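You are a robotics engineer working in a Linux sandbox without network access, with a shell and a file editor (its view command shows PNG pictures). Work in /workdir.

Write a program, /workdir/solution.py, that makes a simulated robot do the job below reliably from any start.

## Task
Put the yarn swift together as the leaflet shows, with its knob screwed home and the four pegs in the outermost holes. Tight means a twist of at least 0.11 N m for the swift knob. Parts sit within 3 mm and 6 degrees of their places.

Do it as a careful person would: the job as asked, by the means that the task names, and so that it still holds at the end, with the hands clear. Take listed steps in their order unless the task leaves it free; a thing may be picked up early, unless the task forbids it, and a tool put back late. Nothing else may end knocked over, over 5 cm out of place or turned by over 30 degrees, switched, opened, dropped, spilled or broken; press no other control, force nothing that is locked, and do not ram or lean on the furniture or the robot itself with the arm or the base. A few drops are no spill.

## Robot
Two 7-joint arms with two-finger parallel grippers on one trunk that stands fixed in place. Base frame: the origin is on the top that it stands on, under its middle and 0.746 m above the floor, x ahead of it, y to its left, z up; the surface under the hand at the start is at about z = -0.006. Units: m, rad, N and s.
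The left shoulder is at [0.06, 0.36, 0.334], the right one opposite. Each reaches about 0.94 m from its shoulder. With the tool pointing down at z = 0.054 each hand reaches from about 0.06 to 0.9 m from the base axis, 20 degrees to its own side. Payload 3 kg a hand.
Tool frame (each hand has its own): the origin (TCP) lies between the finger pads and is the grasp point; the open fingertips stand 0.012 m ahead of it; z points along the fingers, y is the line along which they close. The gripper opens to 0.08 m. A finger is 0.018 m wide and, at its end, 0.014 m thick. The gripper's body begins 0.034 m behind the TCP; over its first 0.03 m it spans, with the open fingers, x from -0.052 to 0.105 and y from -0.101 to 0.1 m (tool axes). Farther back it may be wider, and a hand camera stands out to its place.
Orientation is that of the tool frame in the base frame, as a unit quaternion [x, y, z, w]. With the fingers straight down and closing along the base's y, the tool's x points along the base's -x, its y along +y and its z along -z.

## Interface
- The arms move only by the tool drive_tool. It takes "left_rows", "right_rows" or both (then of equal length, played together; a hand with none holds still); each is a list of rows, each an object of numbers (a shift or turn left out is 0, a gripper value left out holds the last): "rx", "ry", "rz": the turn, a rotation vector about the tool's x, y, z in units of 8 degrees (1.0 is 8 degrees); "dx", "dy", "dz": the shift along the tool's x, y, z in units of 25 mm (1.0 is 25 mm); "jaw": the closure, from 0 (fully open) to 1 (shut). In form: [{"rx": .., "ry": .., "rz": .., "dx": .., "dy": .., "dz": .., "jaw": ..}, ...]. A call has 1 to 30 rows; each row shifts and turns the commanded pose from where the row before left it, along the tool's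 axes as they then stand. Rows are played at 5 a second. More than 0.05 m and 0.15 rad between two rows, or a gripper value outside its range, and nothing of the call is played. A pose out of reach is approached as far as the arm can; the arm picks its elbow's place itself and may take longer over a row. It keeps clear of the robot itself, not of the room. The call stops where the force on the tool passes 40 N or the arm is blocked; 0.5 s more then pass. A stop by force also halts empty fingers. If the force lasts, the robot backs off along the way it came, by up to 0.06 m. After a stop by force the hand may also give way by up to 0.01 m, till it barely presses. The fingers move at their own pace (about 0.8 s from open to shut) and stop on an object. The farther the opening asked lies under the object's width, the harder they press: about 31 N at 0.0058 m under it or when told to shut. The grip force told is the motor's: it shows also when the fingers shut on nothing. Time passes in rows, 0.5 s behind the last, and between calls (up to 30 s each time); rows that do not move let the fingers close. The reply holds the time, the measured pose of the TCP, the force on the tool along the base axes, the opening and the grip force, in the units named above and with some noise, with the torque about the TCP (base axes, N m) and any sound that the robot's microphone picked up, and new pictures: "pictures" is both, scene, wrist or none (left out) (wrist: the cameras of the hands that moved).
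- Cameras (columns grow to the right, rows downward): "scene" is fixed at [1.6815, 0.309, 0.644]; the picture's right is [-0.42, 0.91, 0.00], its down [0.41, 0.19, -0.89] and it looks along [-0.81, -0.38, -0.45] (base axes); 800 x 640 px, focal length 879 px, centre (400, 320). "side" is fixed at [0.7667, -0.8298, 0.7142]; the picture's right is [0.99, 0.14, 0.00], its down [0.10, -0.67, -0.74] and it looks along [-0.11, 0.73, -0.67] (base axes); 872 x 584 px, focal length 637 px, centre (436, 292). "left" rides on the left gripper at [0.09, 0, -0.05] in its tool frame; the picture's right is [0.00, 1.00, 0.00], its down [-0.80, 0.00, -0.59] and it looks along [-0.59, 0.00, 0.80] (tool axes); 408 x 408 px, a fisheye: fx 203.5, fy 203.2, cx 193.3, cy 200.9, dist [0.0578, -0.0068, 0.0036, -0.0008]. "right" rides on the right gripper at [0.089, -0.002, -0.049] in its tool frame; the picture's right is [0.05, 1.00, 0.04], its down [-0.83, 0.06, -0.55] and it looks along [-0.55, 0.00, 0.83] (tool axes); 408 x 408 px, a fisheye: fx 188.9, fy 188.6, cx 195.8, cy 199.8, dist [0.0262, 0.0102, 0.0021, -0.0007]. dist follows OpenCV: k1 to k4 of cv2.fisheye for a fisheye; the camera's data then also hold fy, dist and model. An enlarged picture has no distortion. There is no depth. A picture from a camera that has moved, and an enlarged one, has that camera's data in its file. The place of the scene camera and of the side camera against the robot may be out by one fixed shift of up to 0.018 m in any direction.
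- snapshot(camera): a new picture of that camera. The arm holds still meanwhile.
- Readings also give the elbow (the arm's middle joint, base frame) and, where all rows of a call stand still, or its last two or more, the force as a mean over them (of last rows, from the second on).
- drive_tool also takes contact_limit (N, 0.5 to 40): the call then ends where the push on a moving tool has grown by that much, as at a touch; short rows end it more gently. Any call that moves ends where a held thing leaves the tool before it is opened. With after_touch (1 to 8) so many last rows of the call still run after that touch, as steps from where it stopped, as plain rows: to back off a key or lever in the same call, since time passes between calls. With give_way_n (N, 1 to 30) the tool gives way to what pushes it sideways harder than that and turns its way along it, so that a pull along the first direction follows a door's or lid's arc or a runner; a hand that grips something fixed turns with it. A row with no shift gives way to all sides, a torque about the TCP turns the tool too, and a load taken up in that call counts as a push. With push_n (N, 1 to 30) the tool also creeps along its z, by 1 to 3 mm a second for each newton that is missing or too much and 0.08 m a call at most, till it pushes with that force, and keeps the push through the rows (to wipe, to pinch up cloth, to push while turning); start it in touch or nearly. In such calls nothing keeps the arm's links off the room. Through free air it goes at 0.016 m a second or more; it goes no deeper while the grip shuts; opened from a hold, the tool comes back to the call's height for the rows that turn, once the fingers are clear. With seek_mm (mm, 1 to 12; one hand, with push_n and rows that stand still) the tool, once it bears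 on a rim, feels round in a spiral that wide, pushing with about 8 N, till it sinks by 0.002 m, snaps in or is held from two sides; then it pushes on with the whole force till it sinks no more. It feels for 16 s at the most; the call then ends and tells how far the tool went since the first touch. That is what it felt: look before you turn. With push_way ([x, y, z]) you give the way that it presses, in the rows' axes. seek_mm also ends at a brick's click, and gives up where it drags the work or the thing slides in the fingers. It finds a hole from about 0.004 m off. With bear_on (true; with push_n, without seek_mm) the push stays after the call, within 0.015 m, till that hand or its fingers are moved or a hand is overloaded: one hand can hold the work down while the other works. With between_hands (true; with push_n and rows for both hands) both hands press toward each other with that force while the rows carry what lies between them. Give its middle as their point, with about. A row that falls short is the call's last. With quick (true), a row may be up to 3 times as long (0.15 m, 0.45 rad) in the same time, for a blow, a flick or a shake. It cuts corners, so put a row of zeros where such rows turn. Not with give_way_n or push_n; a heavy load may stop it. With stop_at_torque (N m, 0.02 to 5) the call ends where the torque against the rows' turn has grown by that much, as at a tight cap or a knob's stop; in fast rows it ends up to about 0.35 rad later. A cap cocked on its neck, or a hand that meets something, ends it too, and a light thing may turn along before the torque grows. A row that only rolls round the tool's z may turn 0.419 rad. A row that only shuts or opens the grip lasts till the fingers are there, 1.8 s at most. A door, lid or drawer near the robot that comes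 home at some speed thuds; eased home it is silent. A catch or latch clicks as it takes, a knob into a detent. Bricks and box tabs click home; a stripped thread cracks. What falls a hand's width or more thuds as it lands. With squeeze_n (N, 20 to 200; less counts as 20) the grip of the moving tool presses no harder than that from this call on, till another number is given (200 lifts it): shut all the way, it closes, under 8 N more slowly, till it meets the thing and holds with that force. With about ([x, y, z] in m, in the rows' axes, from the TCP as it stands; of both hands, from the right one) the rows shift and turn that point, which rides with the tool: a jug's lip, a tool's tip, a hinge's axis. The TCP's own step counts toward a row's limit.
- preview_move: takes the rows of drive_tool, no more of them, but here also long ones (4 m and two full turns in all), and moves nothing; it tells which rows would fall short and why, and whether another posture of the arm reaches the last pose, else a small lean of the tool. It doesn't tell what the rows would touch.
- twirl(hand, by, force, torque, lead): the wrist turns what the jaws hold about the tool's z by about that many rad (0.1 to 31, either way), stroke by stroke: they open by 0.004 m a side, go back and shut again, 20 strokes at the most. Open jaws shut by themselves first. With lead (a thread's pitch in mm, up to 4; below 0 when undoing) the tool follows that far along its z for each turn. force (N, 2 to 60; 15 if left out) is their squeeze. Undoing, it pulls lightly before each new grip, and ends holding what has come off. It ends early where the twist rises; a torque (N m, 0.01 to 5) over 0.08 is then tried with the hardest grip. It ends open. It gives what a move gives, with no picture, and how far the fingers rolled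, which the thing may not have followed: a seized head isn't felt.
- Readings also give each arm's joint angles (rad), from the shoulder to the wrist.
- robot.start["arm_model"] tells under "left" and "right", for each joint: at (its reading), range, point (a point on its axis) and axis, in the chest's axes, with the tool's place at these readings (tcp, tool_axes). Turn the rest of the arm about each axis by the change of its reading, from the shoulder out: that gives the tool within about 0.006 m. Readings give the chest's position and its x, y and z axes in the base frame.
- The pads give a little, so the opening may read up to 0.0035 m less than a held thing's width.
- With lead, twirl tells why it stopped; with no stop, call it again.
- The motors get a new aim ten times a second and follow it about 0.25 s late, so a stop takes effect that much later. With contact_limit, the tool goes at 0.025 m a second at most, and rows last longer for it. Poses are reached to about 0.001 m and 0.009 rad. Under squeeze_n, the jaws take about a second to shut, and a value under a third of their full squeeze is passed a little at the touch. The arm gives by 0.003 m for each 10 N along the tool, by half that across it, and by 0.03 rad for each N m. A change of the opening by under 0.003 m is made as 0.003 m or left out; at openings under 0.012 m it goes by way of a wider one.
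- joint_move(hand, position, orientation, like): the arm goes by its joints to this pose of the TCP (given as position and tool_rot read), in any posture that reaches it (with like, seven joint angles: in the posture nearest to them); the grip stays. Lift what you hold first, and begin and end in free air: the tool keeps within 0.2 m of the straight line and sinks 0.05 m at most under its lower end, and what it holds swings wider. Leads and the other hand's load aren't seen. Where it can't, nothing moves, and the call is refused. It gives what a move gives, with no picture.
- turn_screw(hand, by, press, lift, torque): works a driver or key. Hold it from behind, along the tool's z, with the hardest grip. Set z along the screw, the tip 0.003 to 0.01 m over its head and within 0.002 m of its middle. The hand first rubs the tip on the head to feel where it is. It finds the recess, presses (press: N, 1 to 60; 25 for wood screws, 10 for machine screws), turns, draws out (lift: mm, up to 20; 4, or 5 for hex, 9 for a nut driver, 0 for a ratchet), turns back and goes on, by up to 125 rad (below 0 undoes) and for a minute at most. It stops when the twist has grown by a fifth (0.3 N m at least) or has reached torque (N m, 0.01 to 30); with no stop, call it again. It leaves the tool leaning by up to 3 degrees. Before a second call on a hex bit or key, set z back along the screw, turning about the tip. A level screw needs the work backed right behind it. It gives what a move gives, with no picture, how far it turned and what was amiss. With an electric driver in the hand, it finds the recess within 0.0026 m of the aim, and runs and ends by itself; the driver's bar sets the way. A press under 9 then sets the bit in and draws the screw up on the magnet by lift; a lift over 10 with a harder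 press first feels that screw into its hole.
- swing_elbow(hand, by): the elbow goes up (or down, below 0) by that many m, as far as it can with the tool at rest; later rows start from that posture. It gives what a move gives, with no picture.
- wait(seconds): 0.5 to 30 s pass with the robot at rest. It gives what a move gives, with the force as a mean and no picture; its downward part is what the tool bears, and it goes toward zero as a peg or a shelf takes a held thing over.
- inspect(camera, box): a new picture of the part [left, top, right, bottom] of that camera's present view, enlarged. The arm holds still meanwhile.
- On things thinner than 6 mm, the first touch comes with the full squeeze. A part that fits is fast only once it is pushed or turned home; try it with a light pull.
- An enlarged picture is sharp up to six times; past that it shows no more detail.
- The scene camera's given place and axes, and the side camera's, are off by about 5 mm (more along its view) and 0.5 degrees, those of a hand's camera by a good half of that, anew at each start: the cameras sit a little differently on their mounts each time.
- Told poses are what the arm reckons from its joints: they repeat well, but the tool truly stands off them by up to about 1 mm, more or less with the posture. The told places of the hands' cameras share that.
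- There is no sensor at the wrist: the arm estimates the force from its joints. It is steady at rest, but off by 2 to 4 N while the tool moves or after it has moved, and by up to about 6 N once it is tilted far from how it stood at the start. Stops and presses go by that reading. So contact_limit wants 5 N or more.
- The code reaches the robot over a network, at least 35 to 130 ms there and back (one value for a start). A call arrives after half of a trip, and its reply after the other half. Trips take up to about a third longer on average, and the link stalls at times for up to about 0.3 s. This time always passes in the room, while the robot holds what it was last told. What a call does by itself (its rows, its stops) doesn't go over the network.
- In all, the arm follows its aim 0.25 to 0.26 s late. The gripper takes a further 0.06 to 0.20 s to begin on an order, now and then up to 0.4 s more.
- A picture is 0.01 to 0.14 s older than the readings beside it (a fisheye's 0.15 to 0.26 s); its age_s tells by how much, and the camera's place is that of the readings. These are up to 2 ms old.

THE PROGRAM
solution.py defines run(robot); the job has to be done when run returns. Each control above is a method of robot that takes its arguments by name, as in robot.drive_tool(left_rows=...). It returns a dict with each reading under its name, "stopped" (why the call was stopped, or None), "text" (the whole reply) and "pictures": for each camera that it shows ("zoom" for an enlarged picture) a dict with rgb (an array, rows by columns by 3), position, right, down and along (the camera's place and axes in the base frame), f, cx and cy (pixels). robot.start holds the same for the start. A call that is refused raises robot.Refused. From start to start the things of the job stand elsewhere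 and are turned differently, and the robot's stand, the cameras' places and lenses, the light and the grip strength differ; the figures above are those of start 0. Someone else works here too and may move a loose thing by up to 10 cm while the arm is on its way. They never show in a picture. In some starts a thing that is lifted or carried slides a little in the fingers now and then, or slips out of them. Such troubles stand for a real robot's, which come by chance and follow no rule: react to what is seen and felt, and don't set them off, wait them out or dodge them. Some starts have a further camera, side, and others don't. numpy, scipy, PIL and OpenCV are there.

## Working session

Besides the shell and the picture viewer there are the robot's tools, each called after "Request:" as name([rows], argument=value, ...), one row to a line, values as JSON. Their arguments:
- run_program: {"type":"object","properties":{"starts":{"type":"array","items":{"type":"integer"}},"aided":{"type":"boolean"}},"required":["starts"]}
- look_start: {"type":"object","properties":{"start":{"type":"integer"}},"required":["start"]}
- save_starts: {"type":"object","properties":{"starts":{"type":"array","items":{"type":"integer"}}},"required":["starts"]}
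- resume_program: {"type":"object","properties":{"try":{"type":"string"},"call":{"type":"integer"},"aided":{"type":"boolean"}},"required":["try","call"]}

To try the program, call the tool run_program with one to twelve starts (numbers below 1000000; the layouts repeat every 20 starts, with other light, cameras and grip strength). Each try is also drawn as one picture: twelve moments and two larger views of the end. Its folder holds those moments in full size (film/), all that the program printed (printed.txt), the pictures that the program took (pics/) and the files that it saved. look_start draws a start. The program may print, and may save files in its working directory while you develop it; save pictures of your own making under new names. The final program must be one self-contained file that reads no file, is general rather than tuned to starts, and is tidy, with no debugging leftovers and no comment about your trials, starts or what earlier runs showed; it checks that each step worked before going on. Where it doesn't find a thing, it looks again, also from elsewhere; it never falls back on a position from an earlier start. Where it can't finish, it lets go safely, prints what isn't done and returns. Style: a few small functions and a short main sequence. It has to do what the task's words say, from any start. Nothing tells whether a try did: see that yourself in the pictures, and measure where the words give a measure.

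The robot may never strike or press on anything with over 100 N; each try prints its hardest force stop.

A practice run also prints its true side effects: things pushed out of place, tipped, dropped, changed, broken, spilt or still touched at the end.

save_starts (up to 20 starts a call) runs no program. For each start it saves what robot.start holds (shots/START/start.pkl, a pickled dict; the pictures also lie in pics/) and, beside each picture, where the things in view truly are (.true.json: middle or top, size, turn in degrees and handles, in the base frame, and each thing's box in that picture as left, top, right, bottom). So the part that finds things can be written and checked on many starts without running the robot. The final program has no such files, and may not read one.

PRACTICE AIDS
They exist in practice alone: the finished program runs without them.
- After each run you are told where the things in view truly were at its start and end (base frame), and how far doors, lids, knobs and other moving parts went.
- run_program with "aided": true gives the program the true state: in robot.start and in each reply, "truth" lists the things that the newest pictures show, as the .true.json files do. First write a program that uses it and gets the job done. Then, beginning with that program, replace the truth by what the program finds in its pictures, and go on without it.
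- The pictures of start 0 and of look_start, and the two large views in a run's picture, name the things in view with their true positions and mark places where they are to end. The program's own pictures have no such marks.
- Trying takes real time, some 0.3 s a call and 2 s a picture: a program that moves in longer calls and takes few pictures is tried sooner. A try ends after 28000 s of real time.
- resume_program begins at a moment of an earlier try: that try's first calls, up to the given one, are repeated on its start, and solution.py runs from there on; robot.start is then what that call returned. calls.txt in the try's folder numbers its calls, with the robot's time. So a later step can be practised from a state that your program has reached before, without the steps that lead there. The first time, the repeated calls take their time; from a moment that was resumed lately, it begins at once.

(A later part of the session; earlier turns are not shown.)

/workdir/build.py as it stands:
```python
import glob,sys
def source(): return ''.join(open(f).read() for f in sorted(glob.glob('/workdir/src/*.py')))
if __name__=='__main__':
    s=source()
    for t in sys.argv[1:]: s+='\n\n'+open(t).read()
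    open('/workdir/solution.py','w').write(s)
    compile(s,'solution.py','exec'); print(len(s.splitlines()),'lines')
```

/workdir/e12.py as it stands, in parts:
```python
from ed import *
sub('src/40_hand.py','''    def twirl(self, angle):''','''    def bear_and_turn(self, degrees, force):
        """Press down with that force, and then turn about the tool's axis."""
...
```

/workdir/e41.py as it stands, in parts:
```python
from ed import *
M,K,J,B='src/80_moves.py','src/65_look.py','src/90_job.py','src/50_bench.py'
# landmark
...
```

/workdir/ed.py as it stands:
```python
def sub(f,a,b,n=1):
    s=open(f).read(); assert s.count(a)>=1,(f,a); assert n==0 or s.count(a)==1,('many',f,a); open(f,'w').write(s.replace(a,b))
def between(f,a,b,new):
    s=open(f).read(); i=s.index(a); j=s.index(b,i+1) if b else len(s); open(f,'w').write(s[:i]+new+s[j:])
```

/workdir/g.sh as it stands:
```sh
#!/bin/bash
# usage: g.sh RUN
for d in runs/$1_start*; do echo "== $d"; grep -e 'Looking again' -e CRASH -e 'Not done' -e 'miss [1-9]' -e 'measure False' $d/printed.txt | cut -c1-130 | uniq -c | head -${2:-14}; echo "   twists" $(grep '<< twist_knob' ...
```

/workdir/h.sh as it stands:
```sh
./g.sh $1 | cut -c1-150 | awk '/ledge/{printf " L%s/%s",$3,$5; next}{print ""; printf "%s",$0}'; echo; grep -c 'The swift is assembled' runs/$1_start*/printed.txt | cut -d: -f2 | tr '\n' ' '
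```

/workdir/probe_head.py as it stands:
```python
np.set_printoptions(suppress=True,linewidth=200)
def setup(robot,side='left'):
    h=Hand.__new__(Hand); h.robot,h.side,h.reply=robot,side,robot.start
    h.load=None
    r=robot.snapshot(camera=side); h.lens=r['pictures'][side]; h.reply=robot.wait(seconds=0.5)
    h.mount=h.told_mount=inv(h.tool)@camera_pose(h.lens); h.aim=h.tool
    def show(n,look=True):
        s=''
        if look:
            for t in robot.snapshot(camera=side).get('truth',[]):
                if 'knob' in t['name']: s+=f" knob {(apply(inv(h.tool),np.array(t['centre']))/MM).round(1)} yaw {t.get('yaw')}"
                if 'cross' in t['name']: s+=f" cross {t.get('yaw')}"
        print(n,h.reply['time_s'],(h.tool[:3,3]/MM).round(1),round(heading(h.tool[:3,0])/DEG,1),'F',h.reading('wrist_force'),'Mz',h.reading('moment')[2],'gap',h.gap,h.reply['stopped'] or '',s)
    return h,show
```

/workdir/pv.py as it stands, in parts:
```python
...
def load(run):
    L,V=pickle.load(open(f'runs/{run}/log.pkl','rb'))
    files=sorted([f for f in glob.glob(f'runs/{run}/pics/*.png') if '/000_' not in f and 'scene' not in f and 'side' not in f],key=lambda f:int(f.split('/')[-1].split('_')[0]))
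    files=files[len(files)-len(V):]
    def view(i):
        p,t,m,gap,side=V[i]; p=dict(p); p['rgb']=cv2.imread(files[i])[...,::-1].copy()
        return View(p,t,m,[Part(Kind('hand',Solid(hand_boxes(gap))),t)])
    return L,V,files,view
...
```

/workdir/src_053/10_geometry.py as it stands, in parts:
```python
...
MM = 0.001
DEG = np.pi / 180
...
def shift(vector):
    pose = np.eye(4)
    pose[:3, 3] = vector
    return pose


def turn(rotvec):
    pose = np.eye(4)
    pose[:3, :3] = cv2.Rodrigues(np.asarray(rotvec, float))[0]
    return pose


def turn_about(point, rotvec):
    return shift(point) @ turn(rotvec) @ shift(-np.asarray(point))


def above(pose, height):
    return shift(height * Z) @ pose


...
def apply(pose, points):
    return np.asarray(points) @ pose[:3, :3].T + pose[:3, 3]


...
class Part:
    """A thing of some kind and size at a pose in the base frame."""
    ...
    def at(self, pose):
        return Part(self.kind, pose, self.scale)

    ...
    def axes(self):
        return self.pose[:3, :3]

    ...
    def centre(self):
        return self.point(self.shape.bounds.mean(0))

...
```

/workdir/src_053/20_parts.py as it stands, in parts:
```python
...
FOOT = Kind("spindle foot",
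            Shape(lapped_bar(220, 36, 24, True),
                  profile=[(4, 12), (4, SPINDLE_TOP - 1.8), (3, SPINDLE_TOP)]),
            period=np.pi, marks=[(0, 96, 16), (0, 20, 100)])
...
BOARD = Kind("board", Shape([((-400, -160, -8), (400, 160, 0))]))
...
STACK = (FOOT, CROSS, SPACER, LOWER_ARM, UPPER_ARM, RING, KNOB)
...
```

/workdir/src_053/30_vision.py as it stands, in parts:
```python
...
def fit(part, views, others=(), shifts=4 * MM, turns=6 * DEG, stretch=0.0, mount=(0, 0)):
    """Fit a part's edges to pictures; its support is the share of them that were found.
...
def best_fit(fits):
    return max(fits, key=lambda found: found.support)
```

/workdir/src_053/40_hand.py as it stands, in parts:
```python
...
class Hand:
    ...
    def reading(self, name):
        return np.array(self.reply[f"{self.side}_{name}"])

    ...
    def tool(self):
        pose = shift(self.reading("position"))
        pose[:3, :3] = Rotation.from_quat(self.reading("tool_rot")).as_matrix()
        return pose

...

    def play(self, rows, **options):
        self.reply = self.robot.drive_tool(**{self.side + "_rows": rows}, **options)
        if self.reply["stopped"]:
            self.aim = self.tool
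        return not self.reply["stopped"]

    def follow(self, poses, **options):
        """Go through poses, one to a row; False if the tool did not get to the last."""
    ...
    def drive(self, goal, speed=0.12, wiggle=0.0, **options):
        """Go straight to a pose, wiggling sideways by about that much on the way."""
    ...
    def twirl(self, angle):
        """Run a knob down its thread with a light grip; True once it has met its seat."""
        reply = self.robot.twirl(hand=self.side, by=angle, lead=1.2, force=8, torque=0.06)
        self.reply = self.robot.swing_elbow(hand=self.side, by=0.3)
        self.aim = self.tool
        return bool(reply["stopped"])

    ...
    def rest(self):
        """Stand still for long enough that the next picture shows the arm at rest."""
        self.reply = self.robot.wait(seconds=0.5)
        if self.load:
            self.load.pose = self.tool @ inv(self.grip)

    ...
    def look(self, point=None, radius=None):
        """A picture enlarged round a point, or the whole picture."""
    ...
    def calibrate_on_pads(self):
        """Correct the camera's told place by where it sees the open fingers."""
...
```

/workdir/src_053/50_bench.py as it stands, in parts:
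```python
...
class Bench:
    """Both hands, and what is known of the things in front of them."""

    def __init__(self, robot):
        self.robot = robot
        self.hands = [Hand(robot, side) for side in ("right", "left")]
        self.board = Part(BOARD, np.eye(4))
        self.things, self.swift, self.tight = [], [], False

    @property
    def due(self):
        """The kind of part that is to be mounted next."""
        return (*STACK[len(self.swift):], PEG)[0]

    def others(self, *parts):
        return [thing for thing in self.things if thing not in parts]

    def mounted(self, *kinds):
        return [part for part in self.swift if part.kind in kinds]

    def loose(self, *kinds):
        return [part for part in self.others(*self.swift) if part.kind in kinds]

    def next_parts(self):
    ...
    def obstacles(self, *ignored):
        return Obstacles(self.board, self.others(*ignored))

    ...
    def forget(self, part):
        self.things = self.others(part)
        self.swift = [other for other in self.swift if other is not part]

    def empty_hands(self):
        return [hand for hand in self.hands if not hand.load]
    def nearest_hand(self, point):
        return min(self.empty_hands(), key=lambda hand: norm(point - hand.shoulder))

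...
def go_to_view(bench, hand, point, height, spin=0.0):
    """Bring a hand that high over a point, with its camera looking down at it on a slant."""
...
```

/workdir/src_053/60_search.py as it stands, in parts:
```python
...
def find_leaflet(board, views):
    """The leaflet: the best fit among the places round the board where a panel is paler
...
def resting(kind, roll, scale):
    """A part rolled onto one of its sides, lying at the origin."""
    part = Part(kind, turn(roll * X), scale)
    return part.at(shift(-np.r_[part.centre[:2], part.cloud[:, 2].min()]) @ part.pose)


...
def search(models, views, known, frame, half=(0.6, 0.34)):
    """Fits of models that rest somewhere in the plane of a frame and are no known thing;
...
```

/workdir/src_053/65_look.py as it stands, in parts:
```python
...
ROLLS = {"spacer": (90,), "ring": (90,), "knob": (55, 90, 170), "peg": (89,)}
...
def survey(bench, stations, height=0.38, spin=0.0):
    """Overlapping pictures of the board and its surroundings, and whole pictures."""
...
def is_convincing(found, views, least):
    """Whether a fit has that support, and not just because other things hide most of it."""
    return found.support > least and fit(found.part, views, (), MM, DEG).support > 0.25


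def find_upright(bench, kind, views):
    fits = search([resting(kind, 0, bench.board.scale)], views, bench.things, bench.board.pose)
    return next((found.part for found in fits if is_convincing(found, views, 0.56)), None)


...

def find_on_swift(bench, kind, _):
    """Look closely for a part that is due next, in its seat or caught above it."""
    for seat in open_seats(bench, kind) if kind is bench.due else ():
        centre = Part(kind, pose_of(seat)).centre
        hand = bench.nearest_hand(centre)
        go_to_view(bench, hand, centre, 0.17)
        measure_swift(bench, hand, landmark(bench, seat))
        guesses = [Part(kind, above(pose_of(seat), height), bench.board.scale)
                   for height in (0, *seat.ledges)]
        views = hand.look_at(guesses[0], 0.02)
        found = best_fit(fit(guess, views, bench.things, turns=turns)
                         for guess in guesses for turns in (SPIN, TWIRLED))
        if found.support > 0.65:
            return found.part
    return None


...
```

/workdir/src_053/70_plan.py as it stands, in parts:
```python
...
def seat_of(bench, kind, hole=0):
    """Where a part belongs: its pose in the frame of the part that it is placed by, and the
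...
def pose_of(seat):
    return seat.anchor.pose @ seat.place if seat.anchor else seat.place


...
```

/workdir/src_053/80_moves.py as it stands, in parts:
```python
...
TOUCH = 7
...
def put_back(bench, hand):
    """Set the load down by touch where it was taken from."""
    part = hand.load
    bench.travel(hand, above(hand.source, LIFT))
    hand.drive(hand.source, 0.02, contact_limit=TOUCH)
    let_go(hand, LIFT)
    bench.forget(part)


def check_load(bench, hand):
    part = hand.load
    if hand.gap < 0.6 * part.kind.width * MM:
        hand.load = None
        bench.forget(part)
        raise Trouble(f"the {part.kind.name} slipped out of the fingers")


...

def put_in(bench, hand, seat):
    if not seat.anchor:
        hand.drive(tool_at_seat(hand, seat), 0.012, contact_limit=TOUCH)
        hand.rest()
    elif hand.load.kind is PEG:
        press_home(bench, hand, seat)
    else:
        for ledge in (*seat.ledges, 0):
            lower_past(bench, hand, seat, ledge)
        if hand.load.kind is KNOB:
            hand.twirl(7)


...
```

Request:
resume_program(try="053_start808", call=369, aided=true)

```text
start 808: the program ran to its end; ended at 495 s after 6 calls; force stops 0; side effects: the hand isn't clear of swift ring; picture: runs/055_start808/film.png
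truly, at the start (base frame, m): cross foot middle [0.332, -0.103, 0.012], turned 23.0 degrees; turned spacer middle [0.307, -0.31, 0.02], turned -101.0 degrees; swift arm middle [0.644, -0.207, 0.009], turned -127.0 degrees; swift arm middle [0.776, 0.043, 0.009], turned -136.0 degrees; nylon ring middle [0.508, -0.275, 0.004], turned 47.0 degrees; skein peg middle [0.604, 0.156, 0.051], turned -77.0 degrees; skein peg middle [0.616, 0.21, 0.049], turned 148.0 degrees; skein peg middle [0.662, 0.223, 0.051], turned -139.0 degrees; skein peg middle [0.666, 0.265, 0.049], turned 152.0 degrees; swift knob middle [0.726, 0.082, 0.012], turned 147.0 degrees; yarn swift leaflet middle [0.301, 0.182, 0.125], turned 44.0 degrees; spindle foot middle [0.537, -0.046, 0.05], turned 50.0 degrees; green project board middle [0.563, -0.068, 0.005], turned 50.0 degrees
truly, at the end (base frame, m): cross foot middle [0.537, -0.046, 0.012], turned -40.0 degrees; turned spacer middle [0.537, -0.046, 0.044], turned 19.0 degrees; swift arm middle [0.536, -0.047, 0.072], turned -131.0 degrees; swift arm middle [0.537, -0.047, 0.072], turned -41.0 degrees; nylon ring middle [0.536, -0.046, 0.085], turned -162.0 degrees; skein peg middle [0.604, 0.155, 0.051], turned -77.0 degrees; skein peg middle [0.616, 0.21, 0.049], turned 148.0 degrees; skein peg middle [0.662, 0.223, 0.051], turned -139.0 degrees; skein peg middle [0.666, 0.265, 0.049], turned 152.0 degrees; swift knob middle [0.551, -0.295, 0.012], turned 148.0 degrees; spindle foot middle [0.536, -0.046, 0.05], turned 50.0 degrees; green project board middle [0.563, -0.068, 0.005], turned 50.0 degrees; yarn swift leaflet middle [0.301, 0.182, 0.125], turned 44.0 degrees
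time_s: 489.1
left_position: [0.5367, -0.0469, 0.1132]
left_tool_rot: [0.647, 0.763, 0.001, 0.001]
left_wrist_force: [2.2, 1.5, 1.4]
left_mean force: [2.22, 1.49, 1.37]
left_moment: [-0.18, 0.23, 0.09]
left_finger_gap: 0.0007
left_grasp_force: 0.1
left_joint angles: [0.681, 0.531, 0.026, 1.923, -0.023, 0.686, -0.684]
left_elbow: [0.2379, 0.2129, 0.565]
heard: thud
fingers rolled: 2.793
strokes: 2
stopped: the grip shut on nothing
dict_keys(['stopped', 'text', 'time_s', 'left_position', 'left_tool_rot', 'left_wrist_force', 'left_mean force', 'left_moment', 'left_finger_gap', 'left_grasp_force', 'left_joint angles', 'left_elbow', 'right_position', 'right_tool_rot', 'right_wrist_force', 'right_mean force', 'right_moment', 'right_finger_gap', 'right_grasp_force', 'right_joint angles', 'right_elbow', 'chest position', 'chest axes', 'heard', 'fingers rolled', 'strokes', 'truth', 'pictures', 'arm_model'])
    {'name': 'swift knob', 'centre': [0.551, -0.295, 0.012], 'size': [0.034, 0.034, 0.023], 'yaw': 148.0, 'tilt': 180, 'foot_top_z': [0.0, 0.023]}
    {'name': 'swift knob', 'centre': [0.551, -0.295, 0.012], 'size': [0.034, 0.034, 0.023], 'yaw': 148.0, 'tilt': 180, 'foot_top_z': [0.0, 0.023]}
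```

```bash
cd /workdir && cat > probe_tw.py <<'E'
def run(robot):
    side='left'
    h,show=setup(robot,side)
    print(robot.start['arm_model']['left']['range'][6])
    def truth(n):
        T={t['name']:t for t in robot.snapshot(camera=side).get('truth',[])}
        print(n,(h.tool[:3,3]/MM).round(1),'q7',h.reading('joint angles')[6],'F',h.reading('wrist_force'),h.reading('moment')[2],[(T[k]['centre'],T[k]['yaw'],T[k]['tilt']) for k in ('swift knob','spindle foot') if k in T])
        return T
    axis=apply(h.tool,np.array([0.6,-0.4,0])*MM)
    for i in range(9):
        h.drive(above(h.aim,6*MM),0.01); h.rest(); T=truth(f'up {i*25}')
        h.drive(above(h.aim,-6*MM),0.005,contact_limit=7); h.rest()
        if T['spindle foot']['centre'][2]>0.0525: break
        start=h.aim
        h.follow([above(turn_about(axis,-a*DEG*Z)@start,-a/360*1.25*MM) for a in np.linspace(5,25,5)]); h.rest()
    truth('end')
E
python build.py probe_head.py probe_tw.py
```

```text
2020 lines
```

Request:
resume_program(try="053_start808", call=368, aided=true)

```text
start 808: the program ran to its end; ended at 489 s after 22 calls; force stops 0; side effects: swift knob is still touched; picture: runs/056_start808/film.png
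truly, at the start (base frame, m): cross foot middle [0.332, -0.103, 0.012], turned 23.0 degrees; turned spacer middle [0.307, -0.31, 0.02], turned -101.0 degrees; swift arm middle [0.644, -0.207, 0.009], turned -127.0 degrees; swift arm middle [0.776, 0.043, 0.009], turned -136.0 degrees; nylon ring middle [0.508, -0.275, 0.004], turned 47.0 degrees; skein peg middle [0.604, 0.156, 0.051], turned -77.0 degrees; skein peg middle [0.616, 0.21, 0.049], turned 148.0 degrees; skein peg middle [0.662, 0.223, 0.051], turned -139.0 degrees; skein peg middle [0.666, 0.265, 0.049], turned 152.0 degrees; swift knob middle [0.726, 0.082, 0.012], turned 147.0 degrees; yarn swift leaflet middle [0.301, 0.182, 0.125], turned 44.0 degrees; spindle foot middle [0.537, -0.046, 0.05], turned 50.0 degrees; green project board middle [0.563, -0.068, 0.005], turned 50.0 degrees
truly, at the end (base frame, m): cross foot middle [0.537, -0.046, 0.013], turned -41.0 degrees; turned spacer middle [0.537, -0.046, 0.045], turned 19.0 degrees; swift arm middle [0.536, -0.047, 0.073], turned -131.0 degrees; swift arm middle [0.537, -0.046, 0.073], turned -41.0 degrees; nylon ring middle [0.537, -0.047, 0.086], turned -163.0 degrees; skein peg middle [0.604, 0.155, 0.051], turned -77.0 degrees; skein peg middle [0.616, 0.21, 0.049], turned 148.0 degrees; skein peg middle [0.662, 0.223, 0.051], turned -139.0 degrees; skein peg middle [0.666, 0.265, 0.049], turned 152.0 degrees; swift knob middle [0.536, -0.046, 0.11], turned 134.0 degrees; spindle foot middle [0.536, -0.046, 0.051], turned 49.0 degrees; green project board middle [0.563, -0.068, 0.005], turned 50.0 degrees; yarn swift leaflet middle [0.301, 0.182, 0.125], turned 44.0 degrees
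[-3.64774, 2.07694]
up 0 [536.4 -46.7 121.1] q7 -1.056 F [ 0.4  1.7 -0.6] -0.01 [([0.536, -0.046, 0.116], -176.0, 0), ([0.536, -0.046, 0.05], 50.0, 0)]
up 25 [535.9 -46.8 120.7] q7 -1.436 F [0.9 3.2 1. ] -0.09 [([0.536, -0.046, 0.116], 160.0, 0), ([0.536, -0.046, 0.05], 50.0, 0)]
up 50 [536.2 -47.2 118.9] q7 -1.84 F [ 2.8  1.2 -4.7] 0.09 [([0.537, -0.047, 0.114], 134.0, 0), ([0.537, -0.047, 0.056], 49.0, 0)]
end [535.8 -46.9 114.4] q7 -1.84 F [ 1.7  0.1 -4. ] 0.05 [([0.536, -0.046, 0.11], 134.0, 0), ([0.536, -0.046, 0.051], 49.0, 0)]
```

```bash
cd /workdir && python - <<'E'
s=open('probe_tw.py').read()
s=s.replace("    for i in range(9):","    h.drive(above(h.aim,6*MM),0.01); h.drive(turn_about(axis,135*DEG*Z)@h.aim); h.drive(above(h.aim,-6*MM),0.005,contact_limit=7); h.rest(); truth('back')\n    for i in range(14):").replace("i*25","i*15").replace("np.linspace(5,25,5)","np.linspace(5,15,3)")
open('probe_tw.py','w').write(s)
E
python build.py probe_head.py probe_tw.py
```

```text
2021 lines
```

Request:
resume_program(try="053_start808", call=368, aided=true)

```text
start 808: the program ran to its end; ended at 522 s after 48 calls; force stops 0; side effects: swift knob is still touched; picture: runs/057_start808/film.png
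truly, at the start (base frame, m): cross foot middle [0.332, -0.103, 0.012], turned 23.0 degrees; turned spacer middle [0.307, -0.31, 0.02], turned -101.0 degrees; swift arm middle [0.644, -0.207, 0.009], turned -127.0 degrees; swift arm middle [0.776, 0.043, 0.009], turned -136.0 degrees; nylon ring middle [0.508, -0.275, 0.004], turned 47.0 degrees; skein peg middle [0.604, 0.156, 0.051], turned -77.0 degrees; skein peg middle [0.616, 0.21, 0.049], turned 148.0 degrees; skein peg middle [0.662, 0.223, 0.051], turned -139.0 degrees; skein peg middle [0.666, 0.265, 0.049], turned 152.0 degrees; swift knob middle [0.726, 0.082, 0.012], turned 147.0 degrees; yarn swift leaflet middle [0.301, 0.182, 0.125], turned 44.0 degrees; spindle foot middle [0.537, -0.046, 0.05], turned 50.0 degrees; green project board middle [0.563, -0.068, 0.005], turned 50.0 degrees
truly, at the end (base frame, m): cross foot middle [0.536, -0.045, 0.012], turned -41.0 degrees; turned spacer middle [0.537, -0.046, 0.044], turned 18.0 degrees; swift arm middle [0.536, -0.046, 0.073], turned -132.0 degrees; swift arm middle [0.536, -0.046, 0.073], turned -42.0 degrees; nylon ring middle [0.536, -0.046, 0.086], turned -164.0 degrees; skein peg middle [0.604, 0.155, 0.051], turned -77.0 degrees; skein peg middle [0.616, 0.21, 0.049], turned 148.0 degrees; skein peg middle [0.662, 0.223, 0.051], turned -139.0 degrees; skein peg middle [0.666, 0.265, 0.049], turned 152.0 degrees; swift knob middle [0.536, -0.046, 0.109], turned -115.0 degrees; spindle foot middle [0.536, -0.046, 0.051], turned 48.0 degrees; green project board middle [0.563, -0.068, 0.005], turned 50.0 degrees; yarn swift leaflet middle [0.301, 0.182, 0.125], turned 44.0 degrees
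[-3.64774, 2.07694]
back [536.5 -45.6 115. ] q7 1.075 F [1.4 2.  2.9] 0.18 [([0.536, -0.046, 0.11], -41.0, 0), ([0.536, -0.046, 0.05], 50.0, 0)]
up 0 [536.6 -45.6 121.1] q7 1.08 F [1.5 1.7 0.1] 0.01 [([0.536, -0.046, 0.116], -41.0, 0), ([0.536, -0.046, 0.05], 50.0, 0)]
up 15 [536.7 -45.6 120.2] q7 0.853 F [0.3 1.4 1.3] 0.06 [([0.536, -0.046, 0.115], -55.0, 0), ([0.536, -0.046, 0.05], 50.0, 0)]
up 30 [536.8 -46.  120.7] q7 0.621 F [2.2 0.7 2.7] -0.02 [([0.536, -0.046, 0.116], -70.0, 0), ([0.536, -0.046, 0.05], 50.0, 0)]
up 45 [536.5 -46.1 120.7] q7 0.382 F [1.  0.4 0.6] 0.02 [([0.536, -0.046, 0.116], -86.0, 0), ([0.536, -0.046, 0.05], 50.0, 0)]
up 60 [537.  -46.1 120.6] q7 0.152 F [1.5 0.4 0.7] -0.08 [([0.536, -0.046, 0.116], -100.0, 0), ([0.536, -0.046, 0.05], 49.0, 0)]
up 75 [536.8 -46.3 118.6] q7 -0.098 F [ 1.5  0.3 -3.2] 0.01 [([0.536, -0.046, 0.114], -115.0, 0), ([0.536, -0.046, 0.055], 49.0, 0)]
end [536.8 -46.2 114. ] q7 -0.098 F [ 0.5  1.7 -3.9] -0.01 [([0.536, -0.046, 0.109], -115.0, 0), ([0.536, -0.046, 0.051], 48.0, 0)]
```

```bash
cd /workdir && python build.py && ls tail_* probe_* ; cat ed.py; cat t32.py | head -60; grep -n "def is_like" -A4 src/*.py; grep -n "^def fit" -A12 src/30_vision.py
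```

```text
1986 lines
probe_head.py
probe_tw.py
tail_dev.py
tail_land.py
tail_log.py
tail_mech.py
tail_probe.py
tail_res.py
tail_survey.py
tail_top.py
tail_x.py
def sub(f,a,b,n=1):
    s=open(f).read(); assert s.count(a)>=1,(f,a); assert n==0 or s.count(a)==1,('many',f,a); open(f,'w').write(s.replace(a,b))
def between(f,a,b,new):
    s=open(f).read(); i=s.index(a); j=s.index(b,i+1) if b else len(s); open(f,'w').write(s[:i]+new+s[j:])
from t30 import *
import json
from pv import load
L,V,files,view=load('050_start605')
mounts={v[4]:v[2] for v in V}; told={v[4]:inv(v[1])@camera_pose(v[0]) for v in V}
def vw(run,n,side):
    f=glob.glob(f'runs/{run}/pics/{n:03d}_*.png')[0]; p=json.load(open(f[:-3]+'json')); p['rgb']=cv2.imread(f)[...,::-1].copy()
    tool=camera_pose(p)@inv(told[side]); return View(p,tool,mounts[side],[Part(Kind('hand',Solid(hand_boxes(0.08))),tool)])
b=mk(5,(0.654,-0.1003),51.7,(0.628,-0.079),[(0.689,0.128),(0.699,0.182),(0.744,0.198),(0.75,0.244)],0.9989)
for p in b.things+[b.board]: p.pose=above(p.pose,-0.0027)
b.things+=[Part(LEAFLET,o[1],o[2]) for o in L[0]['others'] if o[0]=='leaflet']
if __name__=='__main__':
  for n0 in (482,522):
    tiles=[vw('044_start605',n0+d+e,'right' if d<12 else 'left') for d in (0,5,10,16,21,26,31) for e in (0,1)]
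    for f in search([resting(KNOB,0,b.board.scale)],tiles,b.things,b.board.pose)[:3]: print('  ',round(f.support,2),show(f.part))
    k=find_upright(b,KNOB,tiles); lay_down(b,k,tiles); b.things.append(k)
    t=time.time(); h=taker(b,k,b.others(k)); s=h and spot_aside(b,k,h)
    print(show(k),h and h.side,s and s.place[:3,3].round(3),round(time.time()-t,1)); b.forget(k)
src/10_geometry.py:49:def is_like(pose, other):
src/10_geometry.py-50-    """Whether two poses are about the same, apart from their height."""
src/10_geometry.py-51-    return norm((pose - other)[:2, 3]) < 0.03 and norm((pose - other)[:3, :3]) < 0.5
src/10_geometry.py-52-
src/10_geometry.py-53-
143:def fit(part, views, others=(), shifts=4 * MM, turns=6 * DEG, stretch=0.0, mount=(0, 0)):
144-    """Fit a part's edges to pictures; its support is the share of them that were found.
145-
146-    The part may shift, turn and stretch, and the camera's mount shift and turn, by about the
147-    amounts given. Each posture of the arm is allowed a small drift of its own.
148-    """
149-    views = [view for view in views if project(view.picture, view.camera, part.cloud)[1].any()]
150-    postures = postures_of(views).shape[1]
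151-    slack = 1e-9 + np.r_[shifts * np.ones(3), turns * np.array([1, 1, part.kind.period > 0]),
152-                         stretch, np.repeat(mount, 3), [0.3 * MM * (postures > 1)] * 3 * postures]
153-    state, span = np.zeros(len(slack)), 2.5 * max(np.max(shifts), mount[0])
154-    while True:
155-        pose = shift(state[:3]) @ turn_about(part.centre, part.axes @ state[3:6]) @ part.pose
```

```bash
cd /workdir && cat tail_res.py | head -50; python - <<'E'
from ed import *
sub('src/50_bench.py',"self.things, self.swift, self.tight = [], [], False","self.things, self.swift, self.lost, self.tight = [], [], [], False")
sub('src/50_bench.py',"""        self.swift = [other for other in self.swift if other is not part]
""","""        self.swift = [other for other in self.swift if other is not part]
        self.lost.append(part)
""")
between('src/65_look.py',"def find_upright(","def find_on_swift(",'''def on_any_side(kind, scale):
    return [resting(kind, roll * DEG, scale) for roll in (0, *ROLLS.get(kind.name, (90, 180, 270)))]


def look_closely(bench, guess):
    """The part near a guess, on whichever of its sides fits two close views best; or None."""
    hand, size, close = bench.nearest_hand(guess.centre), guess.shape.size * MM, []
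    for spin in (-35 * DEG, 35 * DEG):
        go_to_view(bench, hand, guess.centre, 0.2 + size / 3, spin)
        close.append(hand.look(guess.centre, size / 2 + 0.02))
    floor = shift([*guess.centre[:2], bench.obstacles().floor(guess.centre)])
    models = on_any_side(guess.kind, guess.scale)
    spun = [model.at(floor @ turn(yaw * DEG * Z) @ model.pose)
            for model in models for yaw in range(0, 360, 20)]
    found = best_fit([fit(part, close, bench.things, turns=10 * DEG) for part in [guess] + spun]
                     + search(models, close, bench.things, floor, (size, size)))
    return found.part if is_convincing(found, close, 0.6) else None


def find_upright(bench, kind, views):
    """Look for a part that stands upright; closely, if it seems to be just where it was lost."""
    fits = search([resting(kind, 0, bench.board.scale)], views, bench.things, bench.board.pose)
    part = next((found.part for found in fits if is_convincing(found, views, 0.56)), None)
    if part and any(norm(lost.centre - part.centre) < 0.012 for lost in bench.lost):
        return look_closely(bench, part)
    return part


def find_fallen(bench, kind, views):
    """Look closely at the places where a part may lie on any of its sides."""
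    fits = search(on_any_side(kind, bench.board.scale), views, bench.things,
                  above(bench.board.pose, -3 * MM))
    return next(filter(None, (look_closely(bench, found.part) for found in fits[:3])), None)


''')
sub('src/80_moves.py',"""    hand.drive(hand.source, 0.02, contact_limit=TOUCH)
    let_go""","""    hand.drive(hand.source, 0.02, contact_limit=TOUCH)
    hand.rest()
    let_go""")
sub('src/80_moves.py',"""def put_in(""",'''def start_thread(hand):
    """Turn the knob back, then on by over half a turn, so that its thread holds it once the
    fingers open."""
    for angle in (-hand.roll - 100 * DEG, 200 * DEG):
        start, axis = hand.aim, hand.load.centre
        hand.follow([above(turn_about(axis, -turned * Z) @ start, -max(turned, 0) * 0.2 * MM)
                     for turned in np.linspace(0, angle, int(abs(angle) / 0.12) + 2)])
        hand.rest()


def put_in(''')
sub('src/80_moves.py',"""            hand.twirl(7)
""","""            start_thread(hand)
            hand.twirl(7)
            check_load(bench, hand)
""")
sub('src/40_hand.py',"""    def play(self""",'''    @property
    def roll(self):
        """How far the last joint is past the middle of its range, about the tool's z."""
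        sense = np.sign(self.arm.axes[6] @ self.arm.tool[:3, 2])
        return sense * (self.reading("joint angles")[6] - self.arm.limits[6].mean())

    def play(self''')
E
python build.py; grep -n "^class Part" -A32 src/*.py | cut -d- -f3-
```

```text
_MODEL={'left': {'at': [0.35081, 0.21555, 0.11502, 1.82998, -0.02775, 1.09711, 0.4756], 'range': [[-2.86234, 2.86234], [-1.72788, 1.72788], [-2.86234, 2.86234], [0.10472, 3.03687], [-2.86234, 2.86234], [-0.57596, 3.12414], [-3.64774, 2.07694]], 'point': [[0.06, 0.36, 0.0], [0.06, 0.36, 0.0], [0.1235, 0.3368, 0.3087], [0.1954, 0.3004, 0.2912], [0.5337, 0.1287, 0.1897], [0.5337, 0.1287, 0.1897], [0.612, 0.0883, 0.0827]], 'axis': [[0.0, 0.0, -1.0], [0.3436, 0.9391, 0.0], [-0.2008, 0.0735, -0.9769], [0.4466, 0.8944, -0.0245], [-0.7913, 0.4077, 0.4556], [0.458, 0.889, 0.0001], [-0.0006, 0.0002, 1.0]], 'slides': [False, False, False, False, False, False, False], 'tcp': [0.6121, 0.0883, -0.0173], 'tool_axes': [[-1.0, 0.0002, -0.0006], [0.0002, 1.0, -0.0002], [0.0006, -0.0002, -1.0]]}, 'right': {'at': [-0.00646, -0.3173, 0.07592, 2.56982, 0.03019, 0.88855, 0.04625], 'range': [[-2.86234, 2.86234], [-1.72788, 1.72788], [-2.86234, 2.86234], [0.10472, 3.03687], [-2.86234, 2.86234], [-0.57596, 3.12414], [-3.64774, 2.07694]], 'point': [[0.06, -0.36, 0.0], [0.06, -0.36, 0.0], [-0.0386, -0.3594, 0.3003], [0.0396, -0.3536, 0.3259], [0.3891, -0.3348, 0.1477], [0.3891, -0.3348, 0.1477], [0.477, -0.3307, 0.0407]], 'axis': [[0.0, 0.0, 1.0], [0.0065, 1.0, 0.0], [-0.3119, 0.002, 0.9501], [-0.0657, 0.9976, -0.0237], [0.7752, 0.0361, -0.6307], [-0.0466, 0.9989, -0.0002], [-0.0003, -0.0002, -1.0]], 'slides': [False, False, False, False, False, False, False], 'tcp': [0.477, -0.3308, -0.0593], 'tool_axes': [[-1.0, -0.0004, 0.0003], [-0.0004, 1.0,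 -0.0002], [-0.0003, -0.0002, -1.0]]}}
_run2=run
def run(robot):
    st=robot.start; print('has model','arm_model' in st, list(st.get('pictures',{})))
    r=robot.wait(seconds=0.5)
    for k in r:
        if k!='pictures': st[k]=r[k]
    st.setdefault('arm_model',_MODEL)
    st['pictures']={c:robot.snapshot(camera=c)['pictures'][c] for c in ('left','right')}
    for c in ('left','right'): robot.drive_tool(**{c+'_rows':[{'jaw':0}]})
    _run2(robot)
2017 lines
src/10_geometry.py:194:class Part:
    """A thing of some kind and size at a pose in the base frame."""

    def __init__(self, kind, pose, scale=1.0):
        self.kind, self.shape, self.pose, self.scale = kind, kind.shape, pose, scale

    def at(self, pose):
        return Part(self.kind, pose, self.scale)

    def point(self, local):
        return apply(self.pose, np.asarray(local) * self.scale * MM)

    def local(self, points):
        return (points - self.pose[:3, 3]) @ self.axes / (self.scale * MM)

    @property
    def axes(self):
        return self.pose[:3, :3]

    @property
    def centre(self):
        return self.point(self.shape.bounds.mean(0))

    @property
    def cloud(self):
        return self.point(self.shape.cloud)

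    def hides(self, points, eye, margin):
        return self.shape.hides(self.local(points), self.local(eye), margin)

    def outline(self, eye, others=()):
        """Indices of the edge samples that show as lines when seen from the eye."""
        shape = self.shape
```

```bash
cd /workdir && cat > tail_mid.py <<'E'
_Bench=Bench
def Bench(robot):
    st=robot.start
    for c in ('left','right'): r=robot.drive_tool(**{c+'_rows':[{'jaw':0}]})
    st.update({k:v for k,v in r.items() if k!='pictures'})
    st['pictures']={c:robot.snapshot(camera=c)['pictures'][c] for c in ('left','right')}
    b=_Bench(robot)
    for h in b.hands:
        h.drive(above(h.aim,0.4-h.aim[2,3])); h.rest(); print('pads',h.calibrate_on_pads())
    T={t['name']:t for t in robot.snapshot(camera='scene')['truth']}
    sc=T['spindle foot']['size'][0]/0.22
    def flat(t): return shift([*t['centre'][:2],T['spindle foot']['foot_top_z'][0]])@turn(t['yaw']*DEG*Z)
    b.board=Part(BOARD,flat(T['green project board']),sc)
    b.swift=[Part(FOOT,flat(T['spindle foot']),sc)]
    for k in STACK[1:-1]: b.swift.append(Part(k,pose_of(seat_of(b,k)),sc))
    b.things=list(b.swift)
    b.things.append(find_leaflet(b.board,survey(b,(-0.2,0,0.2))[1]).part)
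    return b
E
python build.py tail_log.py tail_mid.py tail_dev.py
```

```text
2131 lines
```

Request:
resume_program(try="053_start808", call=369, aided=true)

```text
start 808: the program ran to its end; ended at 1334 s after 491 calls; force stops 0; side effects: none; picture: runs/058_start808/film.png
truly, at the start (base frame, m): cross foot middle [0.332, -0.103, 0.012], turned 23.0 degrees; turned spacer middle [0.307, -0.31, 0.02], turned -101.0 degrees; swift arm middle [0.644, -0.207, 0.009], turned -127.0 degrees; swift arm middle [0.776, 0.043, 0.009], turned -136.0 degrees; nylon ring middle [0.508, -0.275, 0.004], turned 47.0 degrees; skein peg middle [0.604, 0.156, 0.051], turned -77.0 degrees; skein peg middle [0.616, 0.21, 0.049], turned 148.0 degrees; skein peg middle [0.662, 0.223, 0.051], turned -139.0 degrees; skein peg middle [0.666, 0.265, 0.049], turned 152.0 degrees; swift knob middle [0.726, 0.082, 0.012], turned 147.0 degrees; yarn swift leaflet middle [0.301, 0.182, 0.125], turned 44.0 degrees; spindle foot middle [0.537, -0.046, 0.05], turned 50.0 degrees; green project board middle [0.563, -0.068, 0.005], turned 50.0 degrees
truly, at the end (base frame, m): cross foot middle [0.532, -0.047, 0.012], turned -43.0 degrees; turned spacer middle [0.532, -0.047, 0.044], turned 17.0 degrees; swift arm middle [0.532, -0.047, 0.072], turned -133.0 degrees; swift arm middle [0.532, -0.047, 0.072], turned -43.0 degrees; nylon ring middle [0.531, -0.047, 0.085], turned -163.0 degrees; skein peg middle [0.431, -0.155, 0.114], turned -76.0 degrees; skein peg middle [0.423, 0.053, 0.114], turned -91.0 degrees; skein peg middle [0.633, 0.062, 0.114], turned -155.0 degrees; skein peg middle [0.64, -0.147, 0.114], turned 180.0 degrees; swift knob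 middle [0.532, -0.047, 0.102], turned 93.0 degrees; teal t-shirt middle [0.383, 0.584, 0.02], its own corners (two of the hem, then the upper outer ends) [[0.419, 0.53, -0.006], [0.454, 0.615, -0.006], [0.448, 0.655, -0.007], [0.363, 0.493, -0.007]], the middle of its top edge [0.321, 0.665, -0.006], 20% lying open
```

```bash
cd /workdir && grep -v '^$' runs/058_start808/printed.txt | awk '/>> screw_home/{exit} {print}' | grep -v "TRUTH [^s]\|TRUTH sk\|TRUTH sp\|TRUTH swift arm\| jump \|^>> search\|seen True" | cut -c1-210 | tail -n +12 | head -120; ./h.sh 058
```

```text
<< search 0.84 peg [605.5 155.    2. ] tilt [-0.3  0.2] yaw 49.6 | 0.72 peg [618.5 209.7   0. ] tilt [-0.8 -0.2] yaw 49.6 cpu 2.7
<< search 0.76 peg [618.5 209.7   0. ] tilt [-0.8 -0.2] yaw 49.6 | 0.68 peg [669.  266.   -1.2] tilt [-1.2 -0.3] yaw 49.6 cpu 2.7
<< search 0.68 peg [669.  265.9  -1.1] tilt [-1.2 -0.3] yaw 49.6 | 0.39 peg [672.1 244.1  -0.7] tilt [ 4.3 10.7] yaw 49.3 cpu 2.7
<< take_stock leaflet [370.7 111.6  -7. ] tilt [-19.9  20.4] yaw 44.3 | peg rack [647.4 205.6  -0. ] tilt [ 0. -0.] yaw 49.6 | knob [ 554.3 -296.1    1.6] tilt [-7.6  2.5] yaw 62.2 | peg [663.1 223.3   0.2] til
>> transfer knob
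>> approach knob
  #0 measure True 0.65 knob [ 551.1 -295.     4.4] tilt [ -2.1 -21.8] yaw 69.5 d [-3.18  1.14  2.84] r [24.07  3.94  9.96]
<< approach right 2.9 [ 0.  0. 18.] pitch 0 cpu 1.4
  t579.3 gap 45.5 -> 45.8 grip 0.1 F [ 2.5 -0.2 -1.1] 
  t580.9 drive right True [ 545. -303.   71.] d [-0.11 -0.49  0.13] r [-0.16 -0.05  0.23] F [ 2.5  0.4 -2.6] gap 45.8  
  t583.6 drive right True [ 551. -302.   21.] d [-0.21 -0.15  0.25] r [-0.18  0.11  0.26] F [ 0.8  0.  -1.7] gap 45.8  
  #1 measure False 0.40 knob [ 556.  -304.2    3.3] tilt [ -5.8 -32.8] yaw 67.7 d [ 4.9  -9.24 -1.13] r [12.68 -3.66 -1.17]
Looking again, as the knob is not where it was.
  t586.9 gap 57.8 -> 58.1 grip 0.1 F [ 0.7  0.  -1.6] 
  t589.4 drive right True [ 551. -302.  131.] d [-0.86 -0.55 -0.12] r [-0.24  0.    0.1 ] F [ 0.   0.8 -2.4] gap 58.1  
TRUTH swift knob [0.551, -0.295, 0.012] 148.0 180
>> take_stock
  t595.3 gap 80.0 -> 80.1 grip 0.0 F [ 1.8  0.2 -3.5] 
>> locate_board
<< locate_board 0.94 board [563.  -68.9  -0. ] tilt [ 0. -0.] yaw 49.6 cpu 0.5
<< search 0.63 knob [ 554.2 -296.2   -2.3] tilt [-6.8  3.7] yaw 50.7 | 0.32 knob [697.1 310.9   0.5] tilt [-4.5 -3.3] yaw 79.9 cpu 0.8
<< search 0.92 knob [ 551.4 -295.    23.1] tilt [ 0.7 -0.1] yaw -106.7 | 0.42 knob [ 591.3 -348.3    3.6] tilt [ 5.6 -2.3] yaw 14.6 cpu 3.6
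<< take_stock leaflet [370.7 111.6  -7. ] tilt [-19.9  20.4] yaw 44.3 | peg [663.1 223.3   0.2] tilt [-0.  0.] yaw 49.6 | peg [605.4 155.4   0.5] tilt [-0.  0.] yaw 49.6 | peg [618.5 209.7   0. ] tilt [-0.8 -0.
>> transfer knob
>> approach knob
<< approach NO_PLAN cpu 3.1
<< transfer False knob [ 551.4 -295.    23.1] tilt [ 0.8 -0.1] yaw 43.3 off [-180.9 -171.9  -75.3] cpu 3.1
>> spot_aside knob
<< spot_aside [ 555. -265.   21.] cpu 816.8
>> transfer knob
>> approach knob
  #2 measure True 0.80 knob [ 551.4 -295.3   22.9] tilt [0.  0.1] yaw 43.3 d [-0.04 -0.25 -0.2 ] r [0.23 0.73 0.03]
<< approach right 1.6 [0. 0. 7.] pitch 164 cpu 1.2
  t668.2 gap 45.5 -> 45.8 grip 0.0 F [-1.  -0.3 -2.5] 
  t668.9 drive right True [ 551. -295.   66.] d [-0.23 -0.16 -0.3 ] r [-0.02  0.05  0.21] F [ 1.7 -0.4 -2.2] gap 45.8  
  t671.5 drive right True [ 551. -295.   16.] d [-0.68 -0.21  0.1 ] r [-0.08 -0.05  0.09] F [ 0.9  1.5 -2.3] gap 45.8  
  #3 measure True 0.85 knob [ 551.2 -295.2   22.9] tilt [-0.1  0.3] yaw 42.4 d [-0.14  0.07 -0.  ] r [ 0.17  0.11 -0.91]
  t673.9 gap 0.0 -> 32.5 grip 37.0 F [ 0.9  1.5 -2.3] 
  t676.5 drive right True [ 551. -295.  126.] d [-0.39 -0.17 -0.2 ] r [-0.06 -0.06  0.14] F [-0.2  1.6 -3.7] gap 32.5  
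  #4 measure True 0.83 knob [ 554.4 -265.7   55.9] tilt [-52.8   9.8] yaw -100.7 d [-0.39  0.43 -0.31] r [-0.49 -0.18 -0.09]
  t683.0 drive right True [ 549. -264.   39.] d [ 0.34 -0.58  0.27] r [0.06 0.07 0.13] F [-0.2  0.5 -5.8] gap 32.5  
  t685.3 drive right True [ 549. -264.   19.] d [-0.26 -0.58  1.17] r [0.06 0.07 0.13] F [ 1.9  0.6 -4.2] gap 32.5  
  t687.3 gap 44.5 -> 44.4 grip 0.0 F [ 1.2 -0.9 -5.5] 
  t688.9 drive right True [ 549. -264.   89.] d [-0.3  -0.44  0.56] r [0.06 0.07 0.11] F [ 2.9  0.5 -5.6] gap 44.4  
  #5 measure False 0.34 knob [ 563.  -267.7   21.8] tilt [-52.8   9.1] yaw -98.0 d [ 8.25 -1.94 -0.46] r [ 4.3  -1.53  2.18]
Looking again, as the knob did not stay where it was put.
  t692.2 gap 56.4 -> 56.3 grip 0.1 F [ 3.   0.5 -5.6] 
  t694.9 drive right True [ 549. -264.  199.] d [-0.42 -0.16  0.48] r [ 0.12  0.13 -0.04] F [ 1.1 -1.8 -6. ] gap 56.3  
TRUTH swift knob [0.552, -0.266, 0.017] 98.0 85
>> take_stock
  t700.7 gap 80.0 -> 80.1 grip 0.0 F [2.  1.4 0.2] 
>> locate_board
<< locate_board 0.95 board [563. -69.  -0.] tilt [ 0. -0.] yaw 49.6 cpu 0.5
<< search 0.54 knob [ 554.1 -266.8    3.2] tilt [-7.   0.7] yaw 64.3 | 0.32 knob [  61.7 -282.6   -3.5] tilt [0.9 1.5] yaw 67.8 cpu 0.9
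>> find_on_swift knob
  #6 measure True 0.96 upper arm [537.  -46.5  63.4] tilt [-0.1 -0. ] yaw 139.3 d [ 1.05 -0.55  0.23] r [ 0.   -0.09 -0.73]
<< find_on_swift None cpu 0.3
>> find_fallen knob
<< search 0.74 knob [ 564.2 -268.4   15.8] tilt [-56.4   8.8] yaw -98.9 | 0.68 knob [281.   57.5   5.7] tilt [-40.5 -10.2] yaw -79.7 cpu 4.4
<< search 0.86 knob [ 563.4 -267.8   15.9] tilt [-56.5   8.2] yaw -98.6 | 0.12 knob [ 583.6 -281.5    6.1] tilt [-50.5  27. ] yaw -118.1 cpu 3.4
<< find_fallen knob [ 563.4 -267.8   15.9] tilt [-56.5   8.3] yaw -98.6 cpu 12.1
<< take_stock leaflet [370.7 111.6  -7. ] tilt [-19.9  20.4] yaw 44.3 | peg [663.1 223.3   0.2] tilt [-0.  0.] yaw 49.6 | peg [605.4 155.4   0.5] tilt [-0.  0.] yaw 49.6 | peg [618.5 209.7   0. ] tilt [-0.8 -0.
>> transfer knob
>> approach knob
<< approach NO_PLAN cpu 0.4
<< transfer False knob [ 563.4 -267.8   15.9] tilt [-56.5   8.3] yaw -98.6 off [-152.6 -162.4  -82.5] cpu 0.4
>> spot_aside knob
<< spot_aside [ 322. -179.   -0.] cpu 2.7
>> transfer knob
>> approach knob
  #7 measure True 0.90 knob [ 563.3 -268.    15.6] tilt [-56.5   8. ] yaw -98.4 d [-0.1  -0.19 -0.32] r [ 0.39 -0.19  0.18]
<< approach left 4.1 [-0. -0. 21.] pitch 62 cpu 0.7
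  t767.5 gap 45.5 -> 45.8 grip 0.1 F [0.1 2.5 0.3] 
  t768.2 drive left True [ 543. -265.   67.] d [-0.01  0.46 -0.09] r [0.27 0.09 0.09] F [-0.7  1.2  0.1] gap 45.8  
  t770.8 drive left True [ 543. -265.   17.] d [0.14 0.   0.21] r [ 0.27 -0.02  0.09] F [-0.5  0.8  1.9] gap 45.8  
  #8 measure True 0.91 knob [ 562.8 -268.    15.4] tilt [-56.6   7.8] yaw -98.1 d [-0.52 -0.01 -0.15] r [ 0.04 -0.21  0.25]
  t773.1 gap 0.0 -> 32.5 grip 37.1 F [-0.7  1.   2.3] 
  t775.7 drive left True [ 543. -265.  127.] d [-0.22  0.2  -0.03] r [0.31 0.05 0.11] F [-1.3  1.6  0.1] gap 32.5  
  #9 measure True 0.91 knob [ 323.4 -179.9   35.7] tilt [ 0.1 -0.1] yaw 50.0 d [ 0.48 -0.38  0.58] r [0.1  0.17 0.36]
  t785.8 drive left True [ 322. -179.   40.] d [ 0.17  0.55 -0.44] r [ 0.15  0.18 -0.09] F [-6.  -0.1  0.8] gap 32.5  
  t788.2 drive left True [ 322. -179.   20.] d [0.67 0.05 0.96] r [ 0.06  0.22 -0.15] F [-3.6 -1.   0.5] gap 32.5  
  t790.2 gap 44.5 -> 44.4 grip 0.2 F [-3.5  0.6  1.2] 
  t791.8 drive left True [ 322. -179.   90.] d [-0.21  0.08 -0.39] r [-0.04  0.23 -0.08] F [-3.3  1.9  0. ] gap 44.4  
  #10 measure True 0.88 knob [ 322.6 -179.4    0.8] tilt [ 0.1 -0.3] yaw 49.8 d [-0.18 -0.11 -0.15] r [ 0.2  -0.11  0.34]
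<< transfer True knob [ 322.6 -179.4    0.8] tilt [ 0.1 -0.3] yaw 49.8 off [ 0.  -0.4  0.8] cpu 1.1
>> transfer knob
>> approach knob
  #11 measure True 0.90 knob [ 322.7 -179.1    0.1] tilt [0.  0.1] yaw 49.6 d [ 0.12  0.31 -0.73] r [-0.32 -0.08 -0.23]
<< approach left 1.3 [ 0.  0. 18.] pitch 0 cpu 0.6
  t799.9 gap 45.5 -> 44.4 grip 0.1 F [1.9 1.8 1.5] 
  t800.6 drive left True [ 323. -179.   68.] d [ 0.26 -0.45  0.2 ] r [ 0.11  0.05 -0.2 ] F [0.8 1.7 0.9] gap 44.4  
  t803.2 drive left True [ 323. -179.   18.] d [-0.04 -0.25 -0.5 ] r [ 0.11  0.05 -0.2 ] F [1.7 0.8 2.8] gap 44.4  
  #12 measure True 0.91 knob [ 322.8 -179.    -0. ] tilt [-0.   0.3] yaw 49.8 d [ 0.03  0.01 -0.08] r [-0.29 -0.02  0.21]
  t805.9 gap 0.0 -> 31.8 grip 36.6 F [1.7 0.7 2.8] 
  t808.5 drive left True [ 323. -179.  128.] d [ 0.09  0.43 -0.56] r [ 0.06  0.03 -0.24] F [1.8 1.4 0.1] gap 31.8  
  #13 measure True 0.85 knob [536.8 -46.3 133.5] tilt [-0.2  0.2] yaw 80.2 d [0.06 0.27 0.25] r [-0.04 -0.22  0.18]
  #14 measure True 0.79 spindle foot [536.5 -46.    0. ] tilt [ 0. -0.] yaw 49.6 d [-0.55  0.56  0.04] r [ 0.    0.   -0.42]
  t812.5 drive left True [536. -46. 136.] d [-0.16 -0.07  0.13] r [-0.27 -0.1   0.12] F [0.8 0.9 1. ] gap 31.8  
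  ledge 0 miss 0
  t813.9 drive left True [536. -46. 119.] d [-0.26 -0.17 -0.17] r [-0.02 -0.04  0.12] F [2.1 1.9 2.4] gap 31.8  
  t816.0 drive left True [536. -46. 116.] d [0.34 0.73 0.13] r [ 0.05 -0.13  0.12] F [3.4 2.5 1.6] gap 31.8  
  #15 measure True 0.81 knob [536.6 -46.8  98.2] tilt [0.7 4.4] yaw 78.5 d [-0.17 -1.57 -0.31] r [-4.42  0.82 -1.18]
  t866.5 twirl False rolled None strokes None None
  t867.4 gap 61.0 -> 61.2 grip 0.2 F [0.7 1.9 1.1] 
  t869.0 drive left True [536. -47. 183.] d [-0.5  0.1  0.2] r [-0. -0.  0.] F [1.6 0.7 1.1] gap 61.2  
  #16 measure True 0.94 upper arm [535.8 -47.3  63.3] tilt [-0.1 -0. ] yaw 138.8 d [-0.71 -1.37 -0.07] r [ 0.01  0.01 -0.01]
  #17 measure True 0.74 knob [535.  -47.2  94.8] tilt [ 2.5 -0.6] yaw -18.7 d [ 0.37 -0.21 -2.3 ] r [ -0.77  -1.67 -11.34]
<< transfer True knob [535.  -47.2  94.8] tilt [ 2.5 -0.6] yaw -18.7 off [-0.4  0.7 -3.6] cpu 1.6

== runs/058_start808
      1   #1 measure False 0.40 knob [ 556.  -304.2    3.3] tilt [ -5.8 -32.8] yaw 67.7 d [ 4.9  -9.24 -1.13] r [12.68 -3.66 -1.17]
      1 Looking again, as the knob is not where it was.
      1   #5 measure False 0.34 knob [ 563.  -267.7   21.8] tilt [-52.8   9.1] yaw -98.0 d [ 8.25 -1.94 -0.46] r [ 4.3  -1.53  2.18]
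      1 Looking again, as the knob did not stay where it was put.
   twists -0.06 0.05 0.14 0.09 0.2 0.4
1 
```

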